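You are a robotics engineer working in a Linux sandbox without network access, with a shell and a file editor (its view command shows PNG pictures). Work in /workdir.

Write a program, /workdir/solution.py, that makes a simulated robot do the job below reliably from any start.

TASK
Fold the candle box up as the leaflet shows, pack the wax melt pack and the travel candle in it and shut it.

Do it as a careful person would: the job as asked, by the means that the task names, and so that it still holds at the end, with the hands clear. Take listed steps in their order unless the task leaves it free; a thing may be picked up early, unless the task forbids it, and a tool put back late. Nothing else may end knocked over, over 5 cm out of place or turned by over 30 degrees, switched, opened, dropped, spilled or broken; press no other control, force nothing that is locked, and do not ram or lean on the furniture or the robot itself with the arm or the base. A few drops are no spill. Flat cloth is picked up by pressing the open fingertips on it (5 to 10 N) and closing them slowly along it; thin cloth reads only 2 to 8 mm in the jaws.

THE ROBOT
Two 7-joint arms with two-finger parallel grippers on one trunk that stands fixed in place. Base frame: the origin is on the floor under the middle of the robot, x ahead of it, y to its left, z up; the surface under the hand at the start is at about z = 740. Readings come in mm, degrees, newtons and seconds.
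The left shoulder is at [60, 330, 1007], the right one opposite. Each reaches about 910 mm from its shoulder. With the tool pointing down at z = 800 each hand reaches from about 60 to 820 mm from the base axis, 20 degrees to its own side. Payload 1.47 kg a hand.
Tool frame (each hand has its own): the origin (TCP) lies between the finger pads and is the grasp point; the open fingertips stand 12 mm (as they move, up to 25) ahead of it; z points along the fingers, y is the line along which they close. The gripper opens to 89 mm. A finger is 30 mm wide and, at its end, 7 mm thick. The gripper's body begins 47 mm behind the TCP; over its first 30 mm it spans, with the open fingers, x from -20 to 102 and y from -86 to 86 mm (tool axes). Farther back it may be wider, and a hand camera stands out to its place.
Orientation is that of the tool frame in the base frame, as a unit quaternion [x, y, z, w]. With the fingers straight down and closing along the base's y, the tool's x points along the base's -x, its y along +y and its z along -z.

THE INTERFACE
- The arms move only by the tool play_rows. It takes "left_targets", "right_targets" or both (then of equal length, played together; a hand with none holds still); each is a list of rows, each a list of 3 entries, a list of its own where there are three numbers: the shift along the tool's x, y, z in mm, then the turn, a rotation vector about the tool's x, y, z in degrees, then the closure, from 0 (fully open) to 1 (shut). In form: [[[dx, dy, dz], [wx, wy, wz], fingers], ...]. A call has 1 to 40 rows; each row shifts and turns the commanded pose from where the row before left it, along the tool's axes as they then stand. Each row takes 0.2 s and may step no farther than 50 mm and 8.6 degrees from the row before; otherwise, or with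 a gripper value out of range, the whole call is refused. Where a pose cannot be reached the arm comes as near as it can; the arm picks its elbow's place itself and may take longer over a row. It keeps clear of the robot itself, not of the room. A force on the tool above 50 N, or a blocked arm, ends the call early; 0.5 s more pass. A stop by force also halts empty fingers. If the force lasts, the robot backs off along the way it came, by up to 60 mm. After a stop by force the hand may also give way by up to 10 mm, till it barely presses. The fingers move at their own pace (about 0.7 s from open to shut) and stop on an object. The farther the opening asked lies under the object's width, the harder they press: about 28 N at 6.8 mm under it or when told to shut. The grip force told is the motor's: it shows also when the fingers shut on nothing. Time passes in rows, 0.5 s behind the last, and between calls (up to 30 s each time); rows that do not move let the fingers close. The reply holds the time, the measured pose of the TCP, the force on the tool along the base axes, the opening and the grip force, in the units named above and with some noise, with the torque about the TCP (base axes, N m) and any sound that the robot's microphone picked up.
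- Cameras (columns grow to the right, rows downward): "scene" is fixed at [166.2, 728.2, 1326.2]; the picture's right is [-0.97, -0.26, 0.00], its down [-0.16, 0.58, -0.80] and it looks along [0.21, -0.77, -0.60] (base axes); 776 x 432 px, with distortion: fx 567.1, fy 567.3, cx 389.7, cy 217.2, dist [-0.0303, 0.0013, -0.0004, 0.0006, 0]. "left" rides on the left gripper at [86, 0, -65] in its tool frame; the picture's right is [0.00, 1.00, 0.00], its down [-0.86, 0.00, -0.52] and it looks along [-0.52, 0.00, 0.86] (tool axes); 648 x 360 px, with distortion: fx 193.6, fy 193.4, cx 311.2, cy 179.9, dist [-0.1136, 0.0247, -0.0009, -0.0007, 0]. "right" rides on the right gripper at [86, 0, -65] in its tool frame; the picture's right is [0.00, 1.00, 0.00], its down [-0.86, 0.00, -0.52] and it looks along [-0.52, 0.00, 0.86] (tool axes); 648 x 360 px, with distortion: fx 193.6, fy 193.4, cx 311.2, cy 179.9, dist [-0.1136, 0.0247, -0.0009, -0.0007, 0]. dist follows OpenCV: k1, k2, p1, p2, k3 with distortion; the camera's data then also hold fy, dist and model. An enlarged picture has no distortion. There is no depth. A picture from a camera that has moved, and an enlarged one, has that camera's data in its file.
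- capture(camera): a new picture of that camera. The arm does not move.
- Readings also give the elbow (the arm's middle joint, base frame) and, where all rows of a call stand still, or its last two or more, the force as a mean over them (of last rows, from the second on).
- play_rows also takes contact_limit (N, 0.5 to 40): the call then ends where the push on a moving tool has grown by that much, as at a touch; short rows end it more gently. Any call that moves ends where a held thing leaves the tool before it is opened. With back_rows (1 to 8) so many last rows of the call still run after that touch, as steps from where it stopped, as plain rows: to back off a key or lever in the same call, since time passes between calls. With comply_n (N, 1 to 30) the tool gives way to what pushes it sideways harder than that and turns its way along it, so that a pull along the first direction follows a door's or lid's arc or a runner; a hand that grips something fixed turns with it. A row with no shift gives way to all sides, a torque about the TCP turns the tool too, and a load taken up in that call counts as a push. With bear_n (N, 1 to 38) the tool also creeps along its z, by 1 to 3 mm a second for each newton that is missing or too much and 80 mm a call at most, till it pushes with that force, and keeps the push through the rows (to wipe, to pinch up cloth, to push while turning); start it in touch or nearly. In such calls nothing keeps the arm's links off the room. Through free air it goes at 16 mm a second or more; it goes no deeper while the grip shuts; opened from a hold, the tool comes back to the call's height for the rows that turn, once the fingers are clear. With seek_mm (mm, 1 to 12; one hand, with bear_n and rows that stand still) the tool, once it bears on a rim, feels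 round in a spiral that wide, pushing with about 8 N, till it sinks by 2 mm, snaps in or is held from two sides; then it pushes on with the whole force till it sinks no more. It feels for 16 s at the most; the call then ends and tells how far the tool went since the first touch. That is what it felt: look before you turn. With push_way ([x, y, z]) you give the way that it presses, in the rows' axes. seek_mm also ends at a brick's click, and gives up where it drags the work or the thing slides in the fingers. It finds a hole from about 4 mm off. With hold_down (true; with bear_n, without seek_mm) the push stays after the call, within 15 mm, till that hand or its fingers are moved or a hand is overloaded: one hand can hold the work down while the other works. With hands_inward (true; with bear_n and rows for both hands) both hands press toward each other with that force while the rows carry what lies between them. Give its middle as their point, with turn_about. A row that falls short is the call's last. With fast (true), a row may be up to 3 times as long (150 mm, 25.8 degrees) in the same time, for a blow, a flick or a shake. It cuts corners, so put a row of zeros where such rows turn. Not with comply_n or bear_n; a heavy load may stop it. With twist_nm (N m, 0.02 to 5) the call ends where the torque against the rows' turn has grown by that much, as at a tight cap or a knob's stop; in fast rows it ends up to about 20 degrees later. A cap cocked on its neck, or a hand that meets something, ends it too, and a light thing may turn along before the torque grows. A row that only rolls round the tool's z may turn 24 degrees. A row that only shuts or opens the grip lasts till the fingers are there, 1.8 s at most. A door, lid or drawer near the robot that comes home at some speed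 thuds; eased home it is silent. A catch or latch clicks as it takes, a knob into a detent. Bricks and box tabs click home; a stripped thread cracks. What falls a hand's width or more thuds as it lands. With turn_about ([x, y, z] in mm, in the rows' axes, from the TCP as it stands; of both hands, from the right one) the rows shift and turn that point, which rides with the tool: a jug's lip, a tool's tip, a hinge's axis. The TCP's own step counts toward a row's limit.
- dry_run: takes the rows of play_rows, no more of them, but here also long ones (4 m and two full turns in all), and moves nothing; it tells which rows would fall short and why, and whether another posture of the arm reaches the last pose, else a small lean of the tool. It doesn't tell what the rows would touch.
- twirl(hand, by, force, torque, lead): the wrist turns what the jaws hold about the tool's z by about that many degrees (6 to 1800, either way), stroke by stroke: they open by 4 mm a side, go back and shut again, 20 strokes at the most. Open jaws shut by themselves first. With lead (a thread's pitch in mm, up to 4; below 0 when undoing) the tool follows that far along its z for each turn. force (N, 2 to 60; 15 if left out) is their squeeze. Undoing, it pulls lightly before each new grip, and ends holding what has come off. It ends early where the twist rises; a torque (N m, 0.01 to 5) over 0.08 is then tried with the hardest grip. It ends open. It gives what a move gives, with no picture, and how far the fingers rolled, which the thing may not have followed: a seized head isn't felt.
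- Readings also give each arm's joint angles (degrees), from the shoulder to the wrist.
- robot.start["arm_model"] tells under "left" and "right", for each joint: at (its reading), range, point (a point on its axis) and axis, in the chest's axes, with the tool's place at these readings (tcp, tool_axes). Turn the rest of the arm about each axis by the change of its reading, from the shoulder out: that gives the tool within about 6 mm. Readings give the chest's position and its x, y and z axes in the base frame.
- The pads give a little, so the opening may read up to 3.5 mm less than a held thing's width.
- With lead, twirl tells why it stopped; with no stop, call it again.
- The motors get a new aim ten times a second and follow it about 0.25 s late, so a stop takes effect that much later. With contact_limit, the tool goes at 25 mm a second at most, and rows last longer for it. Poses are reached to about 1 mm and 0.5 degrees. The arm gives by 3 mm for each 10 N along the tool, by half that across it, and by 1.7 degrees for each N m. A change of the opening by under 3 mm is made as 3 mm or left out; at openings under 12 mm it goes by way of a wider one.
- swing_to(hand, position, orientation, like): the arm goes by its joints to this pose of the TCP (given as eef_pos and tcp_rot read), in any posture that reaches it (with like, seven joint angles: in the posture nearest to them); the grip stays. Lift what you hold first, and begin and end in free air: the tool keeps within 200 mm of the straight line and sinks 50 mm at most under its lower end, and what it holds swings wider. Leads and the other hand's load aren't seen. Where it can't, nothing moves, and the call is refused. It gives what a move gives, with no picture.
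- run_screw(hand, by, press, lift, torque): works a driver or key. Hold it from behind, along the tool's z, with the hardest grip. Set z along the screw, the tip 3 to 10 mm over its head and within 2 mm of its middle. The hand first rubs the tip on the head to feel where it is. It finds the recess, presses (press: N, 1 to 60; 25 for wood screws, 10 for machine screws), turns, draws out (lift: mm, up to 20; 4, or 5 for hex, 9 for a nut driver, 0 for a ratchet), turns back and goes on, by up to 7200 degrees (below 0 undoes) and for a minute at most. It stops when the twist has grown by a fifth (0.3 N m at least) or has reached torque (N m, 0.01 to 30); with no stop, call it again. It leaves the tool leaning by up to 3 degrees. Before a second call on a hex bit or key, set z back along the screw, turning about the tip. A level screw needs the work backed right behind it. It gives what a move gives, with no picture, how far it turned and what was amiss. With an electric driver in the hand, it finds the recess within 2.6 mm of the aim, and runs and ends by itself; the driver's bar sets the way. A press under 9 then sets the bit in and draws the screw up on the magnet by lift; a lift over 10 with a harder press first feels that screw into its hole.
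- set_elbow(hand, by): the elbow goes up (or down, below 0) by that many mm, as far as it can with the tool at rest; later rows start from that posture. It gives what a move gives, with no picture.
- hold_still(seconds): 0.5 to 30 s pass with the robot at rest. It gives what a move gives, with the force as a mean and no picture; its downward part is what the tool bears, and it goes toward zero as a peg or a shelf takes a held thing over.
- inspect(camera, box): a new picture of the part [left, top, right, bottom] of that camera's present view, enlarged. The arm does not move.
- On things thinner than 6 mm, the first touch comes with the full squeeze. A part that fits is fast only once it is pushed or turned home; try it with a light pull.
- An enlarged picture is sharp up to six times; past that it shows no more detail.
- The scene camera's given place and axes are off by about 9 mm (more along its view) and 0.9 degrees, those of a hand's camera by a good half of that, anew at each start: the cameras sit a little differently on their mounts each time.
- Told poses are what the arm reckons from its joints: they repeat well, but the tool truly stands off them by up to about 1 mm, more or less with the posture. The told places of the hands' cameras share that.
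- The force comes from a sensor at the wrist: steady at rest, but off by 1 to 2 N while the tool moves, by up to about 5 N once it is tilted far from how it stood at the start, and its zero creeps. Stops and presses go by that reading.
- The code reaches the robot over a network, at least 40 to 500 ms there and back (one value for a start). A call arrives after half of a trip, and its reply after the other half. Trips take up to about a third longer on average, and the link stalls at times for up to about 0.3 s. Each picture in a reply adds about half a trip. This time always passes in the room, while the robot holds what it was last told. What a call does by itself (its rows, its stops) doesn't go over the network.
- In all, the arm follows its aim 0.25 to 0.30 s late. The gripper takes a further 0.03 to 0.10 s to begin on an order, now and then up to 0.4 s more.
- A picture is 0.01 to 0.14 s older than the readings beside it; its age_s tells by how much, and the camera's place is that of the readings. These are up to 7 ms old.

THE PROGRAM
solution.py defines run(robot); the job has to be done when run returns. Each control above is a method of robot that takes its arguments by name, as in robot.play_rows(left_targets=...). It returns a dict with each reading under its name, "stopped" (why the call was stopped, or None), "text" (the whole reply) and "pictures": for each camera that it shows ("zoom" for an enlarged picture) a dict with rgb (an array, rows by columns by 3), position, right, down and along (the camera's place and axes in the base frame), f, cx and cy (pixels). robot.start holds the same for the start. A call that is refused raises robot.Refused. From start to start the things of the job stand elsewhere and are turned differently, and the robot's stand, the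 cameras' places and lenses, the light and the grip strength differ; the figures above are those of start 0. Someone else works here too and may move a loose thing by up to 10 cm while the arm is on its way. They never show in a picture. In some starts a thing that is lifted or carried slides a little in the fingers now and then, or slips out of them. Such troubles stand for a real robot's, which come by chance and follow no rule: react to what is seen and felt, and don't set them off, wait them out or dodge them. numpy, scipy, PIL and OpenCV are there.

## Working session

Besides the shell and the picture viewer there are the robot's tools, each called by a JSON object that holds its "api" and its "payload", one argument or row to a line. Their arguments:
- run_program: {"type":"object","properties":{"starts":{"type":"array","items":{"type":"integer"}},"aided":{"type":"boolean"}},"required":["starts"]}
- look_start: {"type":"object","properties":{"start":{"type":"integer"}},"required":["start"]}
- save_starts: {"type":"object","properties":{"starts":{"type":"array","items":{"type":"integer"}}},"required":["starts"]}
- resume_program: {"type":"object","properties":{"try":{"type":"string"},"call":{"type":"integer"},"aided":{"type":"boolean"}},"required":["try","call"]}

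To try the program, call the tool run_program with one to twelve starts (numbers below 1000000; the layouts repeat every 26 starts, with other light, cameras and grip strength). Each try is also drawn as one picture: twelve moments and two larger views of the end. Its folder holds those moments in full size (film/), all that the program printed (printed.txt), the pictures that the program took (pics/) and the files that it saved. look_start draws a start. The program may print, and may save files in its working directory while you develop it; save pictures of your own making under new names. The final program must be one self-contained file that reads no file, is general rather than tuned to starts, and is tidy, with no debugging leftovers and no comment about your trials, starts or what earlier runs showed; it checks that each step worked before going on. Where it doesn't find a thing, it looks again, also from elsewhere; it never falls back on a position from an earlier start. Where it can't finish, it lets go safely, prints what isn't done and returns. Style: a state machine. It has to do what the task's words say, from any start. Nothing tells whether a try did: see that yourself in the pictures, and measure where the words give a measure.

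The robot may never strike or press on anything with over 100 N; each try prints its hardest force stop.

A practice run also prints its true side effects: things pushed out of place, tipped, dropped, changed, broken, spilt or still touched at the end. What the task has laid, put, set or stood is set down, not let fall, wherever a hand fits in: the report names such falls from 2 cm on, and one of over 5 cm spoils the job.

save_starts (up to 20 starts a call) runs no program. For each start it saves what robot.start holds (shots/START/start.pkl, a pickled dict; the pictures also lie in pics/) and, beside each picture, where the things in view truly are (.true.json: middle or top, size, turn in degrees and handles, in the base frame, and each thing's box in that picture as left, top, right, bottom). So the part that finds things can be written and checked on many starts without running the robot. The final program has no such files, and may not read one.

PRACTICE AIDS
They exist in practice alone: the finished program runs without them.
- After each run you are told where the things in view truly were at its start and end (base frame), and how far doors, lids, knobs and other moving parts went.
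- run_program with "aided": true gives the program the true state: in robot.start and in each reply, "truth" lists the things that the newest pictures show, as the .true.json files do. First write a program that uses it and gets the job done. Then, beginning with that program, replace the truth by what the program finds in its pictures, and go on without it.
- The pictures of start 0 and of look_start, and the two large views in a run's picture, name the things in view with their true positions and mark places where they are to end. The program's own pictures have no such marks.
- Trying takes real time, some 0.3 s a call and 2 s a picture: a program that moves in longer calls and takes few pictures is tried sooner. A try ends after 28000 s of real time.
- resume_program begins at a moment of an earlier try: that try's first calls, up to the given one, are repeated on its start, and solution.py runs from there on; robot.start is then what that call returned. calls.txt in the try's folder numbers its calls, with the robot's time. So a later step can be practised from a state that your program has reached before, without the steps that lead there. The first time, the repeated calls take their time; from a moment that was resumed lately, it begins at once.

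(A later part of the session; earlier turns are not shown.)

```bash
cd /workdir; cat src/dev_tail.py src/fake.py src/build.sh; cat dev/brief.sh; cat dev/ev.py; cat dev/v.py; cat dev/lv.py
```

```text
# ============================================================================ DEV HARNESS
import pickle, time, os, traceback
np.set_printoptions(precision=1, suppress=True, linewidth=250)
SHORT = {'left side':'LS','right side':'RS','left front ear':'LFE','right front ear':'RFE','left back ear':'LBE','right back ear':'RBE','front wall':'FW','wall top':'WT','inner wall':'IW','back wall':'BW','lid':'LID','left lid wing':'LW','right lid wing':'RW','lid flap':'FL'}
def hinge_of(name, m):
    near, far = ('right', 'left') if m > 0 else ('left', 'right')
    n = name.replace(near, 'near').replace(far, 'far').replace(' side', '').replace('lid wing', 'wing').replace('lid flap', 'flap')
    return {'front wall': 'front', 'wall top': 'top', 'inner wall': 'inner', 'back wall': 'back'}.get(n, n)
class Dev(Job):
    TRUTH = False; STOP = None
    def __init__(s, robot):
        s.lines = []; s.n = 0; s.truth = {}; s.shown = {}; s.state = '-'; s.t0 = time.time(); s.shots = []; s.nlook = 0
        for t in robot.start.get('truth') or []: s.truth[t['name']] = t
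        Job.__init__(s, robot)
    def log(s, *a):
        s.lines.append(re.sub(r'\. ', ' ', re.sub(r'\[ +', '[', re.sub(r' +', ' ', ' '.join(str(x) for x in a)))).replace('.]', ']'))
        open('log.txt', 'w').write('\n'.join(s.lines) + '\n')
    def call(s, control, **k):
        s.n += 1
        try: r = Job.call(s, control, **k)
        except Failed as e: s.log('#%d' % s.n, control, 'REFUSED', e); s.n -= 1; raise
        s.cur = {t['name']: t for t in r.get('truth') or []}; s.truth.update(s.cur)
        if control == 'capture':
            s.shots.append({a: b for a, b in s.readings.items() if a not in ('pictures', 'arm_model')} | {'picture': r['pictures'][k['camera']], 'camera': k['camera']})
            return r
        out = []
        for name, v in s.cur.items():
            if 'now' in v and name[11:] in SHORT:
                key = SHORT[name[11:]]
                if abs(v['now'] - s.shown.get(key, 0)) >= 1.5: out.append('%s=%.0f' % (key, v['now'])); s.shown[key] = v['now']
        fs = bs = ''
        for name in ('yellow t-shirt', 'towel', 'box leaflet', 'wax melt pack', 'travel candle'):
            if name in s.cur:
                c = vec(*s.cur[name]['centre'])
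                if np.abs(c - s.shown.setdefault('_' + name, c)).max() > 3: out.append('%s%s' % (name[-6:], c.round().astype(int))); s.shown['_' + name] = c
        if 'mirror' in s.box:
            b = s.cur.get('candle box')
            if b:
                v = np.r_[s.to_box(vec(*b['centre'])) - (0, 0, 1.3), (b['yaw'] - s.box['yaw'] + 180) % 360 - 180, b['tilt']]
                if np.abs(v).max() > 1.6: bs = 'box%s' % v.round().astype(int)
            for h in (s.front, s.rear):
                if np.linalg.norm(h.force) > 1.5: fs += ' %s%s@%s' % ('F' if h is s.front else 'K', s.push(h), s.tip(h).round().astype(int))
                if 1 < h.width < 12 or (h.width > 12 and h.read('gripper_force') > 3): fs += ' w%.1f' % h.width
        for h in s.hands:
            mg = np.minimum(h.joints - h.chain.low, h.chain.high - h.joints)
            if (mg.min() < 8 or abs(h.joints[5]) < 15) and (h.name + '_targets' in k): fs += ' %sq%s' % (h.name[0], h.joints.round().astype(int))
        extra = [l[:130] for l in r['text'].split('\n') if any(w in l for w in ('leant', 'sound', 'heard', 'click', 'short', 'stopped', 'itself'))]
        who = ''.join('F' if h is s.front else 'K' for h in s.hands if h.name + '_targets' in k or k.get('hand') == h.name)
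        what = {'play_rows': 'bear' if 'bear_n' in k else '', 'hold_still': 'wait', 'swing_to': 'swing'}[control]
        line = [f for f in traceback.extract_stack() if f.name in STATES or f.name in ('fold_side', 'fold_ears', 'pack', 'lift_far_edge', 'let_go')]
        s.log('#%d t%.0f' % (s.n, r['t']), 'L%d' % line[-1].lineno if line else '', who + what, fs, ' '.join(out), bs, '; '.join(extra))
        return r
    def true_box(s):
        t = s.truth; c = t.get('candle box')
        if not c: return None
        b = dict(s.box); m = b.get('mirror', 1)
        for name, v in t.items():
            if 'now' in v and name[11:] in SHORT: b[hinge_of(name[11:], m)] = v['now']
        yaw, o = c['yaw'], vec(*c['centre'][:2]); P, Q = [(0, 0)], [o]
        L = {'left side': (-69, 0), 'right side': (69, 0), 'front wall': (0, -64), 'back wall': (0, 64)}
        if abs(b['back']) < 4 and abs(b['lid']) < 4: L.update({'lid': (0, 103), 'lid flap': (0, 221)})
        for k, p in L.items():
            if 'candle box ' + k in s.fresh: P.append(p); Q.append(s.fresh['candle box ' + k]['pivot'][:2])
        b['rise'] = 0.
        if s.state == 'crease_near_side' and c['tilt'] > 0:
            b['rise'] = float(np.degrees(np.arcsin((c['centre'][2] - 741.3) / 69))); b['near'] = 0.
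        P, Q = np.array(P, float), np.array(Q, float); P[:, 0] = m * 69 + (P[:, 0] - m * 69) * cosd(b['rise'])
        if len(P) >= 4:
            H = (P - P.mean(0)).T @ (Q - Q.mean(0)); yaw = np.degrees(np.arctan2(H[0, 1] - H[1, 0], H[0, 0] + H[1, 1]))
        o = Q.mean(0) - turn(UP, yaw)[:2, :2] @ P.mean(0)
        b.update(x=o[0], y=o[1], yaw=yaw); return b
    def look(s, *hands):
        s.shots = []; before = dict(s.box); views = Job.look(s, *hands); s.fresh = {}
        for shot in s.shots: s.fresh.update({t['name']: t for t in shot.get('truth') or []})
        s.nlook += 1
        pickle.dump(dict(shots=s.shots, state=s.state, box=before, loose=getattr(s, 'loose', None), forms=list(getattr(s, 'forms', ())), true=s.true_box(), truth=s.truth, call=s.n,
                         cams={h.name: (c.error.copy(), c.white) for h, c in s.cameras.items()}), open('look_%03d.pkl' % s.nlook, 'wb'))
        return views
    def compare(s, tag, keys=()):
        t = s.true_box()
        if t is None: return s.log(tag, vec(s.box['x'], s.box['y'], s.box['yaw']), {k: round(s.box[k]) for k in keys})
        d = box_axes(s.box).T @ (s.box['x'] - t['x'], s.box['y'] - t['y'], 0)
        s.log(tag, vec(d[0], d[1], (s.box['yaw'] - t['yaw'] + 180) % 360 - 180), ' '.join('%s %.0f/%.0f' % (k, s.box[k], t[k]) for k in keys))
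    def locate(s, *forms, **loose):
        s.loose = loose; s.forms = forms
        if not s.TRUTH:
            try: views = Job.locate(s, *forms, **loose)
            except Failed: s.log('  loc%d %.2f' % (s.nlook, np.divide(*s.last.agreement.sum(0)))); raise
            finally: s.loose = None
            s.compare('  loc%d %.2f' % (s.nlook, np.divide(*s.last.agreement.sum(0))), [*loose, *(k for k in ('near wing', 'flap', 'inner') if forms and k in forms[0])]); return views
        prior = dict(s.box); s.step_back, keep = (lambda: (_ for _ in ()).throw(Failed('unsure'))), s.step_back
        got = []; s.look = lambda *h: got.append(Dev.look(s, *h)) or got[-1]
        try: Job.locate(s, *forms, **loose); s.compare('  shadow%d' % s.nlook, loose)
        except Failed: s.log('  shadow%d unsure' % s.nlook)
        del s.look, s.step_back; s.loose = None
        t = s.true_box(); s.box = prior; s.box.update({k: t[k] for k in ('x', 'y', 'yaw', *loose, *(forms[0] if forms else ()))})
        return got[-1]
    def calibrate(s, views):
        ok = Job.calibrate(s, views); s.compare('calib %s' % ok); s.log(*(c.error for c in s.cameras.values())); return ok
    def seek(s, item, views):
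        t = s.truth.get(item.name)
        try: p = Job.seek(s, item, views)
        except Failed:
            if not s.TRUTH: raise
            p = None
        if t:
            t = s.truth[item.name]; s.log('  seek', item.name, p and vec(p['x'] - t['centre'][0], p['y'] - t['centre'][1], (p['yaw'] - t['yaw'] + 90) % 180 - 90))
            if s.TRUTH: p = dict(x=t['centre'][0], y=t['centre'][1], z=TABLE, yaw=t['yaw'])
        return p
    def save(s):
        pickle.dump(dict(box=s.box, items={k: v[1] for k, v in s.items.items()}, edge=s.edge, snag=s.snag, middle=s.middle, region=s.region, room=s.right.chain.elbow_room, model={k: s.robot.start.get(k) for k in ('arm_model',)},
                         cams={h.name: (c.error, c.white) for h, c in s.cameras.items()}, aims={h.name: tuple(h.aim) for h in s.hands}, state=s.state, n=s.n, truth=s.truth, shown=s.shown), open('state_%03d.pkl' % s.n, 'wb'))
    def restore(s, d):
        s.box, s.edge, s.middle, s.region, s.right.chain.elbow_room, s.n = d['box'], d['edge'], d['middle'], d['region'], d['room'], d['n']
        s.box.setdefault('pitch', 0.); s.snag = d.get('snag')
        s.items = {i.name: (i, d['items'][i.name]) for i in (WAX, CANDLE) if i.name in d['items']}
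        s.front, s.rear = s.hands[::s.box['mirror']]; s.truth = d['truth'] | s.truth; s.shown = d['shown']; s.saved = d['cams']
        for h in s.hands: h.aim = Way(*d['aims'][h.name])
    def view(s, hand, picture):
        if hand not in s.cameras and hasattr(s, 'saved'):
            c = s.cameras[hand] = Camera(picture); c.error, c.white = s.saved[hand.name]
        return Job.view(s, hand, picture)
STATES = [k for k, f in vars(Job).items() if callable(f) and f.__code__.co_argcount == 1 and k not in ('run', 'look_for_snag')]
def wrap(name):
    def f(s):
        if s.STOP == name: s.log('STOP'); s.state = name; s.save(); return 'done'
        s.state = name; s.log('==', name, '#%d t%.0f real%.0f' % (s.n, s.readings['t'], time.time() - s.t0), '' if s.snag is None else s.snag); s.save()
        try: return getattr(Job, name)(s)
        except Failed as e: s.log('FAILED', e); raise
    return f
for _k in STATES: setattr(Dev, _k, wrap(_k))
def run(robot):
    Dev.TRUTH, Dev.STOP, Dev.TRIES = CONFIG.get('truth', False), CONFIG.get('stop'), CONFIG.get('tries', 3)
    state = 'survey'
    if 'resume' in CONFIG:
        d = pickle.load(open(CONFIG['resume'], 'rb')); robot.start.update(d['model']); state = CONFIG.get('state', d['state'])
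    s = Dev(robot); s.log('wall clock', time.strftime('%H:%M:%S', time.gmtime()))
    if 'resume' in CONFIG: s.restore(d)
    try: s.run(state)
    except Exception: s.log(traceback.format_exc()); raise
    finally: s.log('end real%.0f' % (time.time() - s.t0), time.strftime('%H:%M:%S', time.gmtime()), 'edge', s.edge, s.middle, {k: round(v) for k, v in s.shown.items() if k[0] != '_'})
"kinematic-only robot: checks reach, strain and code paths for the layouts"
import sys,pickle,json,glob,os
os.makedirs('/tmp/fake',exist_ok=True); os.chdir('/tmp/fake')
exec(open('/workdir/src/p1_base.py').read()+open('/workdir/src/p2_vision.py').read()+open('/workdir/src/p3_job.py').read())
import traceback
OFF=len((open('/workdir/src/p1_base.py').read()+open('/workdir/src/p2_vision.py').read()).split('\n'))-1
np.set_printoptions(precision=0,suppress=True,linewidth=200)
tp=pickle.load(open('/workdir/dev/trueposes.pkl','rb'))
EDGE=[200,250,250,300,300,250,300,200,300,250,200,250,200,250,300,300,350,350,250,200,300,300,300,250,350,250]
class Fake:
    class Refused(Exception): pass
    def __init__(s,n):
        s.start=pickle.load(open(f'/workdir/shots/{n}/start.pkl','rb')); s.ch={h:Chain(s.start,h) for h in('left','right')}
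        s.q={h:np.array(s.start[h+'_joint angles']) for h in s.ch}; s.w={h:88.8 for h in s.ch}; s.t=0; s.cmd={h:s.ch[h].forward(s.q[h])[:2] for h in s.ch}; s.rec=[]; s.bad=[]
    def reply(s,text=''):
        r=dict(stopped=None,text=text+'click',t=s.t)
        for h in s.ch:
            p,R,_,_=s.ch[h].forward(s.q[h]); r[h+'_eef_pos']=p; r[h+'_tcp_rot']=Rotation.from_matrix(R).as_quat(); r[h+'_joint angles']=s.q[h]; r[h+'_grip_width']=s.w[h]; r[h+'_contact_force']=[0,0,0]
        return r
    def where(s):
        st=traceback.extract_stack(); f=[f for f in st if f.name in ST][-1]; g=[f for f in st if f.name in ST or f.name in ('fold_side','fold_ears','pack','lift_far_edge')][-1]; return f.name,g.lineno-OFF
    def play_rows(s,**k):
        w=s.where(); n=max(len(k.get(h+'_targets',[])) for h in s.ch); assert n<=40
        for i in range(n):
            for h in s.ch:
                if h+'_targets' not in k: continue
                d,r,g=k[h+'_targets'][i]
                assert np.linalg.norm(d)<=50 and (np.linalg.norm(r)<=8.6 or np.linalg.norm(r[:2])<.02 and np.linalg.norm(d)<.02),(d,r)
                p,R=s.cmd[h]; s.cmd[h]=(p+R@d,R@Rotation.from_rotvec(r,degrees=True).as_matrix()); s.w[h]=88.8*(1-g)
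                q=s.ch[h].solve(Way(*s.cmd[h],0),s.q[h])
                if q is None: s.bad.append((*w,h))
                else: s.q[h]=q
            s.rec.append((*w,s.q['left'].copy(),s.q['right'].copy(),s.w['left'],s.w['right']))
        s.t+=.2*n+.8; return s.reply()
    def hold_still(s,seconds): s.t+=seconds+.3; return s.reply()
    def swing_to(s,hand,position,orientation,like):
        w=s.where(); q0=s.q[hand]
        for t in np.linspace(0,1,12)[1:]:
            s.q[hand]=q0+t*(np.array(like)-q0); s.rec.append((w[0],-w[1],s.q['left'].copy(),s.q['right'].copy(),s.w['left'],s.w['right']))
        s.q[hand]=np.array(like); s.cmd[hand]=(np.array(position),Rotation.from_quat(orientation).as_matrix()); s.t+=7; s.sw.append([f for f in traceback.extract_stack() if f.name in ST][-1].name+hand[0].upper()); return s.reply()
ST=[k for k,f in vars(Job).items() if callable(f) and f.__code__.co_argcount==1 and k!='look_for_snag']
import time
class J(Job):
    TRIES=2
    def __getattribute__(s,k): return (lambda:'done') if k==os.environ.get('STOP') else object.__getattribute__(s,k)
    def locate(s,*f,**k):
        if f:
            s.nc=getattr(s,'nc',0)+1; s.box.update([WALL_LOCKED,FLAP_OUTSIDE,WINGS_IN,FLAP_IN,{**FLAP_IN,'lid':92}][s.nc-1])
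        return []
    def check_packed(s,*a): pass
    def look_for_snag(s): s.snag=None
    def look(s,*h): return []
    def require(s,*a): pass
    def push(s,h): return vec(0,0,-50)
    def feel(s,hand,way_at,depth,*a): s.move(hand,way_at(depth)); return depth
    def seek(s,item,v): return s.items[item.name][1]
    def survey(s):
        c,yaw=tp[s.n]; s.box.update(x=c[0],y=c[1],yaw=yaw); m=s.box['mirror']=1 if cosd(yaw)<0 else -1
        for sw in(175,270): s.spread_hands(c[0],c[1],sw)
        s.front,s.rear=s.hands[::m]; T={}
        for f in glob.glob(f'/workdir/shots/{s.n}/pics/*.true.json'):
            j=json.load(open(f))
            for t in (j if isinstance(j,list) else j.get('things',j.get('truth',[]))): T[t['name']]=t
        ry={0:86,17:86,22:86,11:36,20:36,9:T['wax melt pack']['centre'][1]+160}.get(s.n) or T['yellow t-shirt']['centre'][1]-350; mid=ry-24
        s.right.chain.elbow_room=s.robot.ch['right'].elbow_room=510-mid; s.edge=EDGE[s.n]; s.middle=mid
        for it in(WAX,CANDLE): t=T[it.name]; s.items[it.name]=it,dict(x=t['centre'][0],y=t['centre'][1],z=740,yaw=t['yaw'])
        if s.n in(1,2,3,4,5,12,15,23,25): s.snag=vec(s.edge+136,mid+286,740)
        f=os.environ.get('FROM')
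        if f:
            s.box.update(s.work_place(400,90,112),near=77,far=77); s.robot.rec.clear()
            if f.startswith(('pack','tuck')): s.box.update(s.work_place(440,130,95),back=46,flap=54); s.nc=1
            if f=='crease_lid': s.nc=1
        return f or ('crease_near_side' if s.snag is None else 'free_blank')
    def take_course(s,hand,way,courses):
        if os.environ.get('V'): print(s.robot.where() if 0 else [f.lineno-OFF for f in traceback.extract_stack() if f.name in ST or f.name in('fold_side','fold_ears','pack')][-1],hand.name,way.position,*['\n    %.0f %s'%(c.cost,c.swing and c.swing.posture) for c in courses[:int(os.environ['V'])]])
        Job.take_course(s,hand,way,courses)
def find_item(*a,**k): return None
Hand.width=property(lambda s: float(s.read('grip_width'))+(4 if 45<s.read('grip_width')<51 else 0))
for n in map(int,sys.argv[1:]):
    r=Fake(n); r.sw=[]; j=J(r); j.n=n; j.run()
    pickle.dump(dict(rec=r.rec,bad=r.bad,sw=r.sw,t=r.t,middle=j.middle,mirror=j.box['mirror']),open(f'/tmp/fake/rec{n}.pkl','wb'))
#!/bin/sh
# build.sh final | build.sh "truth=True, stop='x'"
cd /workdir/src
cat p1_base.py p2_vision.py p3_job.py > ../solution.py
if [ "$1" != final ]; then cat dev_tail.py >> ../solution.py; echo "CONFIG = dict($1)" >> ../solution.py; fi
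python -m py_compile ../solution.py
# brief.sh RUN : states, failures, ends
for d in /workdir/runs/$1_*; do echo "$(basename $d): $(grep -E '^==|FAILED|^end|Error|wall clock' $d/log.txt | sed -E 's/^== //; s/ t[0-9]+ real[0-9]+//; s/^end (real[0-9]+).*/\1/; s/fold_//; s/crease_/c_/; s/_side//' | tr '\n' ' ' | cut -c1-${2:-900})"; done
"evaluate locate on saved looks: ev.py run..."
import sys; sys.path.insert(0,'/workdir/dev')
from lv import *
from multiprocessing import Pool
class B(Bench):
    def __init__(s,d): s.box=dict(d['box']); s.d=d
    def look(s): return s.d['views']
    def step_back(s): raise Failed('')
def one(a):
    run,n=a; d=load(run,n)
    if d['loose'] is None or d['true'] is None: return
    b=B(d); t=d['true']; t0=time.time()
    try: b.locate(*d.get('forms',()),**d['loose']); ok='ok '
    except Failed: ok='BAD'
    f=b.last; e=box_axes(t).T@(f.box['x']-t['x'],f.box['y']-t['y'],0); e[2]=(f.box['yaw']-t['yaw']+180)%360-180
    return run,n,d['state'],ok,e,f.agreement,[f.doubt[k] for k in('x','y','yaw')],{k:(round(f.box[k]),round(t[k])) for k in d['loose']},time.time()-t0
if __name__=='__main__':
    q='-q' in sys.argv
    jobs=[(os.path.basename(os.path.dirname(f)),int(f[-7:-4])) for r in sys.argv[1:] if r!='-q' for f in sorted(glob.glob(f'/workdir/runs/{r}*/look_*.pkl'))]
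    R=[r for r in Pool(2).map(one,jobs) if r]; E={}
    for run,n,st,ok,e,a,db,lo,t in R:
        E.setdefault(st,[]).append(np.r_[e,a[:,0].sum()/max(1,a[:,1].sum())])
        if not q or ok=='BAD' or np.abs(e).max()>2 or any(abs(u-v)>4 for u,v in lo.values()): print(run[:3],run[9:],n,st,ok,e,'%.2f'%(a[:,0].sum()/max(1,a[:,1].sum())),a.ravel(),np.array(db).round(2).tolist(),lo or '','%.1fs'%t)
    for st,v in E.items(): v=np.array(v); print('%-18s'%st,len(v),'mean',v[:,:3].mean(0),'sd',v[:,:3].std(0),'agree %.2f min %.2f'%(v[:,3].mean(),v[:,3].min()))
import sys; sys.path.insert(0,'/workdir/dev')
from ev import *
ims=[]
for a in sys.argv[1:]:
    run,n=a.split(':'); d=load(run,int(n)); b=B(d)
    try: b.locate(*d.get('forms',()),**(d['loose'] or {}))
    except Failed: pass
    for v in d['views']: ims.append(show(v,box_solids(b.last.box)))
    print(a,{k:round(v) for k,v in b.last.box.items() if abs(v)>1},'\n   true',d['true'] and {k:round(v) for k,v in d['true'].items() if abs(v)>1})
sheet(ims)
"load look pickles: from lv import *; L=load(run,n)"
import pickle,glob,os,sys,time
exec(open('/workdir/src/p1_base.py').read()+open('/workdir/src/p2_vision.py').read()+open('/workdir/src/p3_job.py').read())
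np.set_printoptions(precision=1,suppress=True,linewidth=200)
_m={}
def model(run):
    if run not in _m: _m[run]=pickle.load(open(sorted(glob.glob(f'/workdir/runs/{run}/state_*.pkl'))[0],'rb'))['model']
    return _m[run]
def load(run,n):
    d=pickle.load(open(f'/workdir/runs/{run}/look_{n:03d}.pkl','rb')); d['views']=[]; d['box'].setdefault('pitch',0.)
    if d['true']: d['true'].setdefault('pitch',0.)
    for s in d['shots']:
        r=dict(s); r.update(model(run)); hands=[Hand(h,r) for h in('left','right')]
        c=Camera(s['picture']); c.error,c.white=d['cams'][s['camera']]; c.error=c.error.copy()
        d['views'].append(View(c,s['picture'],hands[0].solids()+hands[1].solids()))
    return d
def show(view,solids=None,extra=None,crop=True,scale=1.6):
    im=np.clip(view.rgb*190,0,255).astype(np.uint8)[...,::-1].copy(); im[~view.seen]=(im[~view.seen]*.5).astype(np.uint8)+np.uint8([40,0,0])
    im=cv2.resize(im,None,fx=scale,fy=scale,interpolation=cv2.INTER_CUBIC)
    if solids is not None:
        rows=view.outline(solids)
        if len(rows):
            px=view.trace(np.vstack(solids),rows); off,tell=view.edges(px,rows[:,3:],3)
            for p,o,t in zip(px,off,tell): cv2.circle(im,tuple(((p+.5)*scale-.5).round().astype(int)),1,(0,200,0) if t and abs(o)<1.8 else (0,0,255) if t else (255,128,0),-1)
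    for s in extra or []: cv2.polylines(im,[cv2.convexHull(((view.project(s)+.5)*scale).astype(np.int32))],True,(255,0,255),1)
    if crop and solids is not None:
        c=np.clip(view.project(np.vstack(solids)),0,CANVAS); c=(c.min(0)+c.max(0))/2*scale; w,h=640,440
        x=int(np.clip(c[0]-w/2,0,im.shape[1]-w)); y=int(np.clip(c[1]-h/2,0,im.shape[0]-h)); im=im[y:y+h,x:x+w]
    return im
def sheet(ims,cols=2,name='/tmp/sheet.png'):
    ims=list(ims)+[np.zeros_like(ims[0])]*(-len(ims)%cols)
    cv2.imwrite(name,np.vstack([np.hstack(ims[i:i+cols]) for i in range(0,len(ims),cols)]))
```

```bash
cd /workdir
sh dev/brief.sh 061; sed -n '/== fold_front_wall/,/== crease_lid/p' runs/061_start0/log.txt | cut -c1-260
```

```text
061_start0: wall clock 11:27:19 survey #0  c_near #8  near #30  c_far #47  far #71  front_ears #88  back_ears #110  front_wall #132  FAILED stopped in row 1 (right hand): the arm was blocked (arm near the robot's body); the commanded pose is now the measured one check_front_wall #173  FAILED stopped in row 1 (right hand): the arm was blocked (hand on something outside); the commanded pose is now the measured one check_front_wall #180  FAILED stopped in row 1 (right hand): the arm was blocked (hand on something outside); the commanded pose is now the measured one check_front_wall #184  FAILED stopped in row 1 (right hand): the arm was blocked (forearm on the robot's body); the commanded pose is now the measured one check_front_wall #188  FAILED stopped in row 1 (right hand): the arm was blocked (forearm on the robot's body); the commanded pose is now the measured one check_front_wall #192  c_lid #198
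061_start15: wall clock 11:27:19 survey #0  free_blank #8 [438 250 740] real1700 
061_start2: wall clock 11:27:18 survey #0  free_blank #8 [382 252 740] FAILED stopped in row 4 (right hand): the force on the tool passed its limit at 61 N (the readings are from after the stop); the commanded pose is now the measured one real1778 
061_start25: wall clock 11:27:20 survey #0  free_blank #8 [374 263 740] FAILED stopped in row 1 (right hand): the force on the tool passed its limit at 50 N (the readings are from after the stop); the commanded pose is now the measured one real730 
061_start4: wall clock 11:27:37 survey #0  free_blank #8 [458 354 740] FAILED stopped in row 7 (right hand): the force on the tool passed its limit at 75 N (the readings are from after the stop); the commanded pose is now the measured one real629 
061_start8: wall clock 11:27:34 survey #0  c_near #8  near #28  c_far #47  far #71  front_ears #88  back_ears #111  front_wall #131  check_front_wall #167  c_lid #174  pack_wax #206  pack_candle #227  tuck_wings #248  check_lid #274  tuck_flap #278  check_lid #291  press_lid #295  check_lid #301  raise_lid #305  check_lid #316  raise_lid #320  check_lid #331  real1697 
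== fold_front_wall #132 t272 real640 
#133 t275 L1323 F 
#134 t278 L1323 Fswing 
#135 t280 L1323 F 
#136 t282 L1323 K 
#137 t284 L1323 Kswing 
#138 t285 L1323 K 
 loc19 0.96 [-1.9 0.3 -0 ] 
#141 t288 L1325 K box[2 0 1 0 0] 
#142 t289 L1326 K w2.8 RS=90 
 loc20 0.81 [-1.8 0.9 -0.1] 
#145 t291 L1334 K w2.8 RS=69 box[7 -1 34 0 21] 
#146 t293 L1336 F w2.8 box[6 -1 34 0 21] 
#147 t295 L1337 F w2.8 box[6 -1 34 0 21] 
#148 t297 L1338 FK F[-0.2 3.9 -0.1]@[19 -144 5] K[0.3 -2.1 -0.6]@[70 12 10] w3.1 RS=90 IW=7 WT=9 FW=13 
#149 t298 L1340 K F[0.2 3.6 -0.1]@[20 -144 6] K[-4.4 -6.3 -19.2]@[69 12 9] w3.1 
#150 t302 L1342 F F[-0.3 1.6 -0.3]@[-34 -74 62] K[-1.9 -3.6 -16.3]@[69 11 9] w3.1 IW=6 WT=7 LFE=88 FW=87 RFE=89 
#151 t308 L1343 F F[-0.6 3.9 -5.5]@[-34 -37 49] K[-1.6 -3.1 -16.2]@[68 11 9] w3.1 IW=67 WT=19 LFE=95 FW=92 RFE=109 
#152 t312 L1348 F F[-6.7 5.1 -33.4]@[-37 -26 33] K[0.1 -1.8 -13.6]@[68 11 9] w3.1 IW=96 LFE=93 WT=17 LS=78 RFE=105 
#153 t315 L1351 F F[-4.2 -15.1 -21.6]@[-38 -37 22] K[3.4 4.6 -9.6]@[67 8 8] w3.1 LFE=89 IW=108 WT=29 LS=82 FW=89 RFE=89 box[-1 -5 0 0 0] 
#154 t316 L1353 F F[-1.7 -10.9 -18.4]@[-39 -40 15] K[3.8 5.4 -7.5]@[67 8 8] w3.1 IW=112 WT=42 LS=84 box[-1 -6 0 0 0] 
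#155 t319 L1354 Fbear F[-1.8 -10.9 -4.1]@[-34 -54 7] K[2.5 7.5 -7.7]@[69 5 8] w3.6 IW=121 WT=58 FW=91 LS=87 box[1 -10 0 2 0] 
#156 t322 L1355 Fbear F[-10.4 -4 -29.7]@[-35 -54 3] K[3.2 7.9 -7.1]@[69 5 8] w3.6 box[1 -10 0 2 0] 
#157 t324 L1355 Fbear F[2.4 -0.8 -33.2]@[-35 -54 3] K[2.7 7.6 -7.6]@[69 5 8] w3.6 IW=120 WT=59 box[1 -10 0 2 0] 
#158 t326 L1355 Fbear F[0.7 -7.1 -29.3]@[-35 -54 3] K[2.1 7.1 -8.6]@[69 5 8] w3.6 box[1 -10 0 2 0] 
#159 t328 L1355 Fbear F[-0.8 -2.9 -32.2]@[-35 -54 3] K[2.7 7.6 -7.3]@[69 5 8] w3.6 box[1 -10 0 2 0] 
#160 t330 L1356 K F[-0.9 -1.8 -32.1]@[-35 -54 3] box[1 -10 0 2 0] 
#161 t333 L1360 K F[-0.2 -2.7 -31.5]@[-35 -44 3] box[1 0 0 2 0] 
 loc21 0.90 [0.2 -0.8 -0.5] 
#164 t335 L1362 K F[-1 -2.1 -32.4]@[-38 -42 3] 
#165 t337 L1364 Kbear F[-0.7 -2 -32.2]@[-38 -42 3] K[-1.3 -2.6 -8.5]@[52 -60 47] 
#166 t340 L1364 Kbear F[-0.5 -0.8 -32 ]@[-38 -42 3] K[-3.9 -6.8 -19.4]@[52 -60 46] IW=114 WT=66 
#167 t342 L1364 Kbear F[0.1 -0.3 -31.9]@[-38 -42 3] K[-6.7 -11.8 -31.6]@[52 -60 44] IW=96 FW=89 WT=84 LS=88 heard: click, click
#168 t343 L1367 K F[-0 -0.9 -31 ]@[-38 -42 3] K[-0.3 -0.7 -2.7]@[51 -60 46] the right forearm leant on something, up to 29 N; stopped in row 1 (right hand): the arm was blocked (arm near the robot's body); the commanded pose is now the measured one
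FAILED stopped in row 1 (right hand): the arm was blocked (arm near the robot's body); the commanded pose is now the measured one
#169 t344 L1020 F F[-1 -0.7 -32.5]@[-38 -42 3] K[-0 -0.9 -3.5]@[51 -61 45] the right forearm leant on something, up to 8 N
#170 t346 L1021 F K[0.4 1.3 -3.8]@[50 -61 45] box[-4 -5 1 4 0] the right forearm leant on something, up to 13 N
#171 t347 L1022 F K[0.5 0.1 -3.8]@[50 -61 45] box[-4 -5 1 4 0] the right forearm leant on something, up to 9 N
#172 t349 L1020 K K[0.5 0.2 -3.9]@[50 -61 45] box[-4 -5 1 4 0] the right forearm leant on something, up to 5 N
#173 t350 L1021 K K[0.4 -0.1 -1.8]@[50 -61 46] box[-4 -5 1 4 0] the right forearm leant on something, up to 7 N; stopped in row 1 (right hand): the arm was blocked (forearm on the robot's body); the commanded pose is now the measured one
== check_front_wall #173 t350 real859 
#174 t351 L1374 F K[0.5 -0.5 -1.8]@[50 -61 46] box[-4 -5 1 4 0] 
#175 t352 L1374 K box[-4 -5 1 4 0] stopped in row 1 (right hand): the arm was blocked (hand on something outside); the commanded pose is now the measured one
FAILED stopped in row 1 (right hand): the arm was blocked (hand on something outside); the commanded pose is now the measured one
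#176 t353 L1020 F box[-4 -5 1 4 0] 
#177 t355 L1021 F box[-4 -5 1 4 0] 
#178 t356 L1022 F box[-4 -5 1 4 0] 
#179 t357 L1020 K box[-4 -5 1 4 0] 
#180 t358 L1021 K box[-4 -5 1 4 0] stopped in row 1 (right hand): the arm was blocked (hand on something outside); the commanded pose is now the measured one
== check_front_wall #180 t358 real880 
#181 t359 L1374 K box[-4 -5 1 4 0] stopped in row 1 (right hand): the arm was blocked (hand on something outside); the commanded pose is now the measured one
FAILED stopped in row 1 (right hand): the arm was blocked (hand on something outside); the commanded pose is now the measured one
#182 t360 L1022 F box[-4 -5 1 4 0] 
#183 t361 L1020 K box[-4 -5 1 4 0] 
#184 t362 L1021 K box[-4 -5 1 4 0] stopped in row 1 (right hand): the arm was blocked (forearm on the robot's body); the commanded pose is now the measured one
== check_front_wall #184 t362 real889 
#185 t363 L1374 K box[-4 -5 1 4 0] stopped in row 1 (right hand): the arm was blocked (forearm on the robot's body); the commanded pose is now the measured one
FAILED stopped in row 1 (right hand): the arm was blocked (forearm on the robot's body); the commanded pose is now the measured one
#186 t364 L1022 F box[-4 -5 1 4 0] 
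#187 t366 L1020 K box[-4 -5 1 4 0] 
#188 t366 L1021 K box[-4 -5 1 4 0] stopped in row 1 (right hand): the arm was blocked (forearm on the robot's body); the commanded pose is now the measured one
== check_front_wall #188 t366 real899 
#189 t368 L1374 K box[-4 -5 1 4 0] stopped in row 1 (right hand): the arm was blocked (forearm on the robot's body); the commanded pose is now the measured one
FAILED stopped in row 1 (right hand): the arm was blocked (forearm on the robot's body); the commanded pose is now the measured one
#190 t369 L1022 F box[-4 -5 1 4 0] 
#191 t370 L1020 K box[-4 -5 1 4 0] 
#192 t371 L1021 K box[-4 -5 1 4 0] stopped in row 1 (right hand): the arm was blocked (forearm on the robot's body); the commanded pose is now the measured one
== check_front_wall #192 t371 real907 
#193 t373 L1374 K box[-4 -5 1 4 0] the right forearm leant on something, up to 11 N
#194 t374 L1374 Kswing box[-4 -5 1 4 0] 
#195 t375 L1374 K box[-4 -5 1 4 0] 
#196 t377 L1374 F box[-4 -5 1 4 0] 
 loc22 0.93 [-1.8 0.7 -0.1] front 88/89 inner 96/96
== crease_lid #198 t377 real918 
```

```bash
cd /workdir; sed -n '/== tuck_wings/,$p' runs/061_start0/log.txt | cut -c1-220; echo ------; sed -n '/== tuck_wings/,$p' runs/061_start8/log.txt | cut -c1-220
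```

```text
== tuck_wings #286 t532 real1299 
#287 t538 L1567 K 
#288 t541 L1568 K K[1.2 3.6 -1.3]@[-43 280 149] 
#289 t543 L1568 F K[1.6 3.2 -1.2]@[-43 280 148] 
#290 t545 L1568 Fswing K[1.6 3.4 -1.1]@[-43 280 148] 
#291 t546 L1568 F K[1.4 3.3 -1 ]@[-43 280 148] 
 loc37 0.70 [-1.9 -0.7 0.1] back 43/44 lid 1/0
#294 t548 L1570 F K[1.3 3.5 -1.2]@[-40 282 148] box[2 1 0 0 0] 
#295 t551 L1570 Fbear F[-3.8 1.4 -9.7]@[45 -57 44] K[1.3 3.4 -1.2]@[-40 282 149] box[2 1 0 0 0] 
 loc38 0.71 [-1.5 -0.5 -0.3] 
#298 t554 L1572 K F[-3.3 0.6 -9.6]@[45 -57 44] K[1.5 3.5 -1.3]@[-43 176 53] 
#299 t555 L1573 K F[-3.3 1 -9.6]@[45 -57 44] K[1.3 3.4 -1.1]@[-42 157 71] 
#300 t560 L1574 K F[-2.9 1.1 -9.3]@[45 -57 44] K[1.9 2.1 -2.2]@[-43 11 89] LW=48 LID=40 LBE=90 
#301 t561 L1576 F K[1.8 2.5 -2 ]@[-44 12 89] BW=91 box[2 -1 0 0 0] 
#302 t562 L1577 F K[1.5 2.4 -1.9]@[-44 12 89] box[2 -1 0 0 0] 
#303 t565 L1578 F K[1 2.7 -2.1]@[-44 12 89] lq[5 -20 53 166 65 2 -2] LW=47 RBE=90 box[2 -2 0 0 0] 
#304 t567 L1579 FK F[-7.1 1.4 -1.3]@[79 5 82] K[7.5 2.7 -1.4]@[-27 14 90] lq[2 -16 52 164 62 1 -3] LID=39 RW=96 LW=85 
#305 t569 L1582 FK F[-4.7 1.1 -2.3]@[80 1 77] K[4.9 3.4 -0.6]@[-28 10 86] lq[6 -13 48 164 66 -2 -8] LID=42 RW=93 LW=83 stopped in row 4 (right hand): the held thing left the tool; the commanded pose is now the measured o
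#306 t571 L1582 FK F[-4.6 0.5 -0.1]@[77 -11 50] K[5.7 1.4 -3.2]@[-25 -4 64] w81.2 LID=63 RW=100 LW=94 candle[419 100 757] box[0 -4 0 1 0] 
#307 t573 L1584 FK K[-0.3 1.8 -2.9]@[-36 -6 62] LW=86 RW=86 t pack[479 103 755] candle[424 101 757] box[-5 -6 0 1 0] 
#308 t575 L1585 F K[0.5 1.2 -1.7]@[-37 -6 62] box[-5 -6 0 1 0] 
#309 t577 L1586 K K[-0.4 1.1 -4.1]@[-41 -8 56] LID=68 box[-6 -6 0 1 0] 
#310 t584 L1587 wait K[0.7 2.3 -3.3]@[-41 -8 55] box[-6 -6 0 1 0] 
#311 t585 L1588 K K[0.7 2 -0.6]@[-46 -4 66] box[-6 -6 0 1 0] 
#312 t586 L1589 K K[0.1 2.5 -0.5]@[-56 27 116] box[-6 -6 0 1 0] 
== check_lid #312 t586 real1434 
#313 t589 L1594 K box[-6 -6 0 1 0] 
#314 t590 L1594 F box[-6 -6 0 1 0] 
#315 t595 L1594 Fswing box[-6 -6 0 1 0] 
#316 t596 L1594 F box[-6 -6 0 1 0] 
 loc39 0.99 [-1.3 0 0.2] back 91/91 lid 68/69 near wing 86/86 flap 54/54
== tuck_flap #318 t596 real1452 
#319 t601 L1633 K K[0.5 1.7 -1 ]@[2 133 122] 
#320 t603 L1633 F K[0.8 2.1 -0.9]@[1 133 122] 
 loc40 0.95 [-1 0.3 0.4] 
#323 t606 L1635 FK F[-0.7 1.3 -0.3]@[-1 -103 75] K[0.5 2.2 -0.9]@[1 97 28] 
#324 t607 L1637 K K[0.7 1.9 -1.1]@[1 73 28] t pack[480 108 755] candle[425 106 757] box[1 -5 0 0 0] 
#325 t609 L1638 F K[0.7 2 -1 ]@[1 73 28] box[1 -5 0 0 0] 
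#326 t612 L1639 FK F[-1.5 13.5 -5.2]@[-1 -71 69] K[-1.7 -10.8 -2.8]@[0 70 28] FL=107 BW=89 box[0 -8 0 0 0] 
#327 t615 L1641 Kbear F[-1 12.8 -5.1]@[-1 -70 69] K[-1.5 -10.9 -2.7]@[0 71 28] LID=70 box[0 -8 0 0 0] 
#328 t616 L1642 F F[-0.1 14 -5.1]@[-1 -72 63] K[-1.6 -12 -2.9]@[-1 71 28] FL=104 BW=87 LID=75 box[0 -8 0 0 0] 
#329 t620 L1644 F F[-1.8 17.1 -6.8]@[-2 -74 44] K[0.1 -12 -0.7]@[-1 74 28] FL=95 LID=85 box[0 -6 0 0 0] 
#330 t622 L1646 FK K[0.3 2.4 -0.8]@[2 92 29] FL=90 box[2 -6 0 0 0] 
#331 t623 L1648 FK K[0.5 2.2 -0.9]@[2 92 109] box[2 -6 0 0 0] 
== check_lid #331 t623 real1527 
#332 t625 L1594 K box[2 -2 0 0 0] 
#333 t628 L1594 F box[2 -2 0 0 0] 
 loc41 0.96 [-2 0.3 0.3] back 86/86 lid 85/85 near wing 86/87 flap 52/90
== raise_lid #335 t628 real1537 
#336 t632 L1616 K K[0.4 1.7 -0.7]@[-1 132 123] box[2 0 0 0 0] 
#337 t635 L1616 F K[0.6 1.8 -0.8]@[0 132 122] box[2 0 0 0 0] 
 loc42 0.96 [-2.4 -0.3 -0.1] 
#340 t638 L1618 FK K[0.4 1.9 -0.6]@[0 98 28] box[3 0 0 0 0] 
#341 t640 L1620 FK K[0.2 1.9 -0.8]@[0 77 28] t pack[479 113 755] candle[424 112 757] box[3 -4 0 0 0] 
#342 t642 L1621 F K[0.5 1.8 -0.7]@[0 78 28] box[3 -4 0 0 0] 
#343 t644 L1622 FK K[0.5 2.2 -0.8]@[0 97 28] box[3 -4 0 0 0] 
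#344 t645 L1623 FK K[0.4 1.9 -0.6]@[0 98 109] box[3 -4 0 0 0] 
== check_lid #344 t645 real1569 
#345 t647 L1594 K box[3 -4 0 0 0] 
#346 t650 L1594 F box[3 -4 0 0 0] 
 loc43 0.96 [-2 0.5 0.1] back 86/86 lid 84/85 near wing 86/87 flap 52/90
== raise_lid #348 t650 real1581 
#349 t655 L1616 K K[0.6 1.9 -0.6]@[0 133 122] box[2 -1 0 0 0] 
#350 t658 L1616 F K[0.5 2.1 -0.9]@[0 132 122] box[2 -1 0 0 0] 
 loc44 0.93 [-2.6 -0 -0.1] 
#353 t660 L1618 FK K[0.9 1.7 -0.7]@[-1 98 29] box[3 0 0 0 0] 
#354 t662 L1620 FK F[-0.4 2.6 0.8]@[1 -74 19] box[3 -3 1 0 0] 
#355 t665 L1621 F K[0.7 1.6 -0.9]@[0 77 29] t pack[480 117 755] candle[425 116 757] box[2 -4 0 0 0] 
#356 t666 L1622 FK K[0.5 2.1 -0.9]@[0 97 29] box[2 -4 0 0 0] 
#357 t668 L1623 FK K[0.4 1.9 -0.6]@[0 98 109] box[2 -4 0 0 0] 
== check_lid #357 t668 real1616 
#358 t670 L1594 K box[2 -4 0 0 0] 
#359 t673 L1594 F F[-0.9 1.5 0.2]@[0 -130 138] box[2 -4 0 0 0] 
 loc45 0.98 [-1.4 0.1 0.1] back 86/86 lid 84/85 near wing 86/87 flap 54/90
end real1629 11:54:27 edge 196.0 56.0 {'RS': 90, 'LS': 88, 'BW': 87, 'FW': 89, 'RW': 86, 'LID': 85, 'LW': 86, 'RFE': 89, 'LFE': 89, 'RBE': 90, 'LBE': 90, 'IW': 101, 'WT': 78, 'FL': 90}
------
== tuck_wings #248 t573 real1294 
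#249 t580 L1567 K box[-1 -2 0 0 0] 
#250 t584 L1568 K box[-1 -2 0 0 0] 
#251 t586 L1568 F box[-1 -2 0 0 0] 
#252 t589 L1568 Fswing box[-1 -2 0 0 0] 
#253 t590 L1568 F box[-1 -2 0 0 0] 
 loc35 0.77 [-0.4 0.5 -0.1] back 46/46 lid 0/0
#256 t594 L1570 F 
#257 t597 L1570 Fbear F[-3.7 0.1 -10.4]@[45 -56 44] 
 loc36 0.68 [-0.9 0.8 -0.2] 
#260 t601 L1572 K F[-3.5 0.1 -10.2]@[45 -56 44] 
#261 t602 L1573 K F[-2.9 -0.2 -10.2]@[45 -56 44] 
#262 t608 L1574 K F[-3 -0.1 -10.4]@[45 -56 44] K[1.8 -1.6 0.2]@[-43 12 89] LW=50 LID=39 LBE=90 BW=91 
#263 t610 L1576 F RBE=90 box[1 -2 0 0 0] 
#264 t611 L1577 F box[1 -2 0 0 0] 
#265 t613 L1578 F RW=52 box[1 -3 0 0 0] 
#266 t616 L1579 FK F[-6.3 1.4 -1.8]@[78 5 82] K[6.6 -0.7 0.5]@[-27 14 89] RW=98 LW=85 box[2 -3 0 0 0] 
#267 t618 L1582 FK F[-3.4 -0 -1.2]@[79 0 74] K[4.4 -0.3 0.7]@[-28 8 84] LID=44 RW=94 LW=81 box[1 -4 0 1 0] stopped in row 4 (right hand): the held thing left the tool; the commanded pose is now the measured one
#268 t621 L1582 FK F[-5 0.3 -0.9]@[77 -11 51] K[5.3 -0.8 -0.8]@[-25 -5 64] LID=63 RW=102 LW=93 t pack[465 -47 755] box[1 -5 0 1 0] 
#269 t623 L1584 FK LW=86 RW=86 candle[408 -46 757] box[-1 -7 0 1 0] 
#270 t624 L1585 F box[-1 -7 0 1 0] 
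#271 t626 L1586 K K[-0.3 -0.3 -2.3]@[-41 -8 55] LID=68 box[-2 -8 0 1 0] 
#272 t633 L1587 wait K[0.5 0.2 -1.7]@[-41 -7 55] box[-2 -8 0 1 0] 
#273 t636 L1588 K box[-2 -8 0 1 0] 
#274 t637 L1589 K box[-2 -8 0 1 0] 
== check_lid #274 t637 real1441 
#275 t639 L1594 K box[-2 -8 0 1 0] 
#276 t643 L1594 F box[-2 -8 0 1 0] 
 loc37 0.99 [-0.1 0 0.4] back 90/91 lid 69/68 near wing 86/86 flap 54/56
== tuck_flap #278 t643 real1453 
#279 t648 L1633 K 
#280 t650 L1633 F 
 loc38 0.98 [0.1 -0.5 0.8] 
#283 t653 L1635 FK 
#284 t655 L1637 K t pack[467 -38 755] candle[409 -38 757] box[0 -6 0 -1 0] 
#285 t657 L1638 F box[0 -6 0 -1 0] 
#286 t661 L1639 FK F[-0.6 12.9 -5.9]@[-2 -71 72] K[-0.8 -14.5 -0.7]@[0 70 28] FL=108 box[-2 -8 0 -1 0] 
#287 t664 L1641 Kbear F[0.2 11.4 -5.6]@[-2 -69 72] K[0.1 -11.6 0 ]@[0 71 28] BW=88 LID=69 box[-2 -8 0 -1 0] 
#288 t666 L1642 F F[-0.2 11.8 -5.2]@[-3 -70 63] K[-0.1 -12.3 0.2]@[0 73 28] FL=105 BW=85 LID=77 box[-2 -8 0 -1 0] 
#289 t670 L1644 F F[0.2 13.7 -3.6]@[-3 -73 44] K[-0.1 -11.9 0.1]@[0 76 28] FL=95 LID=85 box[-2 -5 0 -1 0] 
#290 t672 L1646 FK FL=90 box[0 -3 0 0 0] 
#291 t674 L1648 FK box[0 -3 0 0 0] 
== check_lid #291 t674 real1530 
#292 t677 L1594 K 
#293 t678 L1594 F 
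 loc39 0.98 [-1 0.5 0.4] back 86/86 lid 85/85 near wing 86/86 flap 89/90
== press_lid #295 t678 real1539 
#296 t682 L1656 F 
#297 t684 L1657 F 
#298 t686 L1658 F F[-1.1 1.3 -5.1]@[-1 -35 42] FL=86 LID=93 BW=87 
#299 t695 L1659 wait F[0.1 1 -2.8]@[-1 -35 41] 
#300 t697 L1660 F 
#301 t699 L1661 F 
== check_lid #301 t699 real1582 
#302 t700 L1594 K 
#303 t702 L1594 F 
 loc40 0.95 [-0.4 0.2 0 ] back 87/87 lid 86/94 near wing 86/87 flap 52/85
== raise_lid #305 t702 real1590 
#306 t707 L1616 K 
#307 t709 L1616 F 
#308 t712 L1616 Fswing 
#309 t714 L1616 F 
 loc41 0.98 [-0.4 0.6 -0.5] 
#312 t718 L1618 FK 
#313 t720 L1620 FK K[0.1 -2.5 0.1]@[0 77 28] box[0 -4 0 0 0] 
#314 t723 L1621 F t pack[467 -37 759] candle[409 -37 761] box[0 -6 5 0 4] 
#315 t725 L1622 FK t pack[467 -37 755] candle[409 -37 757] box[0 -6 0 0 0] 
#316 t726 L1623 FK box[0 -6 0 0 0] 
== check_lid #316 t726 real1633 
#317 t729 L1594 K box[0 -6 0 0 0] 
#318 t732 L1594 F box[0 -6 0 0 0] 
 loc42 0.95 [-0.3 0.6 0.2] back 85/87 lid 87/94 near wing 86/87 flap 52/86
== raise_lid #320 t732 real1644 
#321 t738 L1616 K 
#322 t740 L1616 F 
#323 t744 L1616 Fswing 
#324 t745 L1616 F 
 loc43 0.98 [-0.5 0.9 0.3] 
#327 t749 L1618 FK 
#328 t751 L1620 FK K[0.3 -2.3 0.1]@[0 78 29] box[0 -3 0 0 0] 
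#329 t754 L1621 F t pack[468 -32 755] candle[410 -32 757] box[0 -5 0 0 0] 
#330 t756 L1622 FK box[0 -5 0 0 0] 
#331 t757 L1623 FK box[0 -5 0 0 0] 
== check_lid #331 t757 real1686 
#332 t760 L1594 K box[0 -5 0 0 0] 
#333 t763 L1594 F box[0 -5 0 0 0] 
 loc44 0.94 [-1 0.1 0.5] back 85/87 lid 87/94 near wing 86/87 flap 52/86
end real1697 11:55:51 edge 300.0 -90.0 {'RS': 88, 'LS': 88, 'BW': 87, 'FW': 89, 'RW': 86, 'LW': 86, 'LID': 93, 'RFE': 89, 'LFE': 89, 'RBE': 90, 'LBE': 90, 'IW': 99, 'WT': 80, 'FL': 86}
```

```bash
cd /workdir; python dev/v.py 061_start0:41 061_start8:40 061_start8:37 2>&1 | cut -c1-400
```

```text
061_start0:41 {'front': 88, 'top': 84, 'inner': 96, 'back': 86, 'lid': 85, 'flap': 52, 'near': 88, 'near front ear': 90, 'near back ear': 83, 'near wing': 86, 'far': 89, 'far front ear': 90, 'far back ear': 83, 'far wing': 86, 'x': 457, 'y': 113, 'yaw': 181} 
   true {'front': 89, 'top': 78, 'inner': 101, 'back': 86, 'lid': 85, 'flap': 90, 'near': 89, 'near front ear': 90, 'near back ear': 89, 'near wing': 87, 'far': 88, 'far front ear': 90, 'far back ear': 89, 'far wing': 86, 'x': 455, 'y': 113, 'yaw': -179}
061_start8:40 {'front': 87, 'top': 84, 'inner': 96, 'back': 87, 'lid': 86, 'flap': 52, 'near': 91, 'near front ear': 90, 'near back ear': 83, 'near wing': 86, 'far': 91, 'far front ear': 90, 'far back ear': 83, 'far wing': 86, 'x': 443, 'y': -34, 'yaw': 182} 
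   true {'front': 89, 'top': 80, 'inner': 99, 'back': 87, 'lid': 94, 'flap': 85, 'near': 89, 'near front ear': 90, 'near back ear': 89, 'near wing': 87, 'far': 89, 'far front ear': 90, 'far back ear': 89, 'far wing': 87, 'x': 443, 'y': -34, 'yaw': -178}
061_start8:37 {'front': 86, 'top': 84, 'inner': 96, 'back': 90, 'lid': 69, 'flap': 56, 'near': 89, 'near front ear': 90, 'near back ear': 83, 'near wing': 86, 'far': 88, 'far front ear': 90, 'far back ear': 83, 'far wing': 86, 'x': 443, 'y': -37, 'yaw': 182} 
   true {'front': 89, 'top': 80, 'inner': 99, 'back': 91, 'lid': 68, 'flap': 56, 'near': 88, 'near front ear': 90, 'near back ear': 90, 'near wing': 86, 'far': 88, 'far front ear': 90, 'far back ear': 90, 'far wing': 86, 'x': 443, 'y': -37, 'yaw': -179}
```

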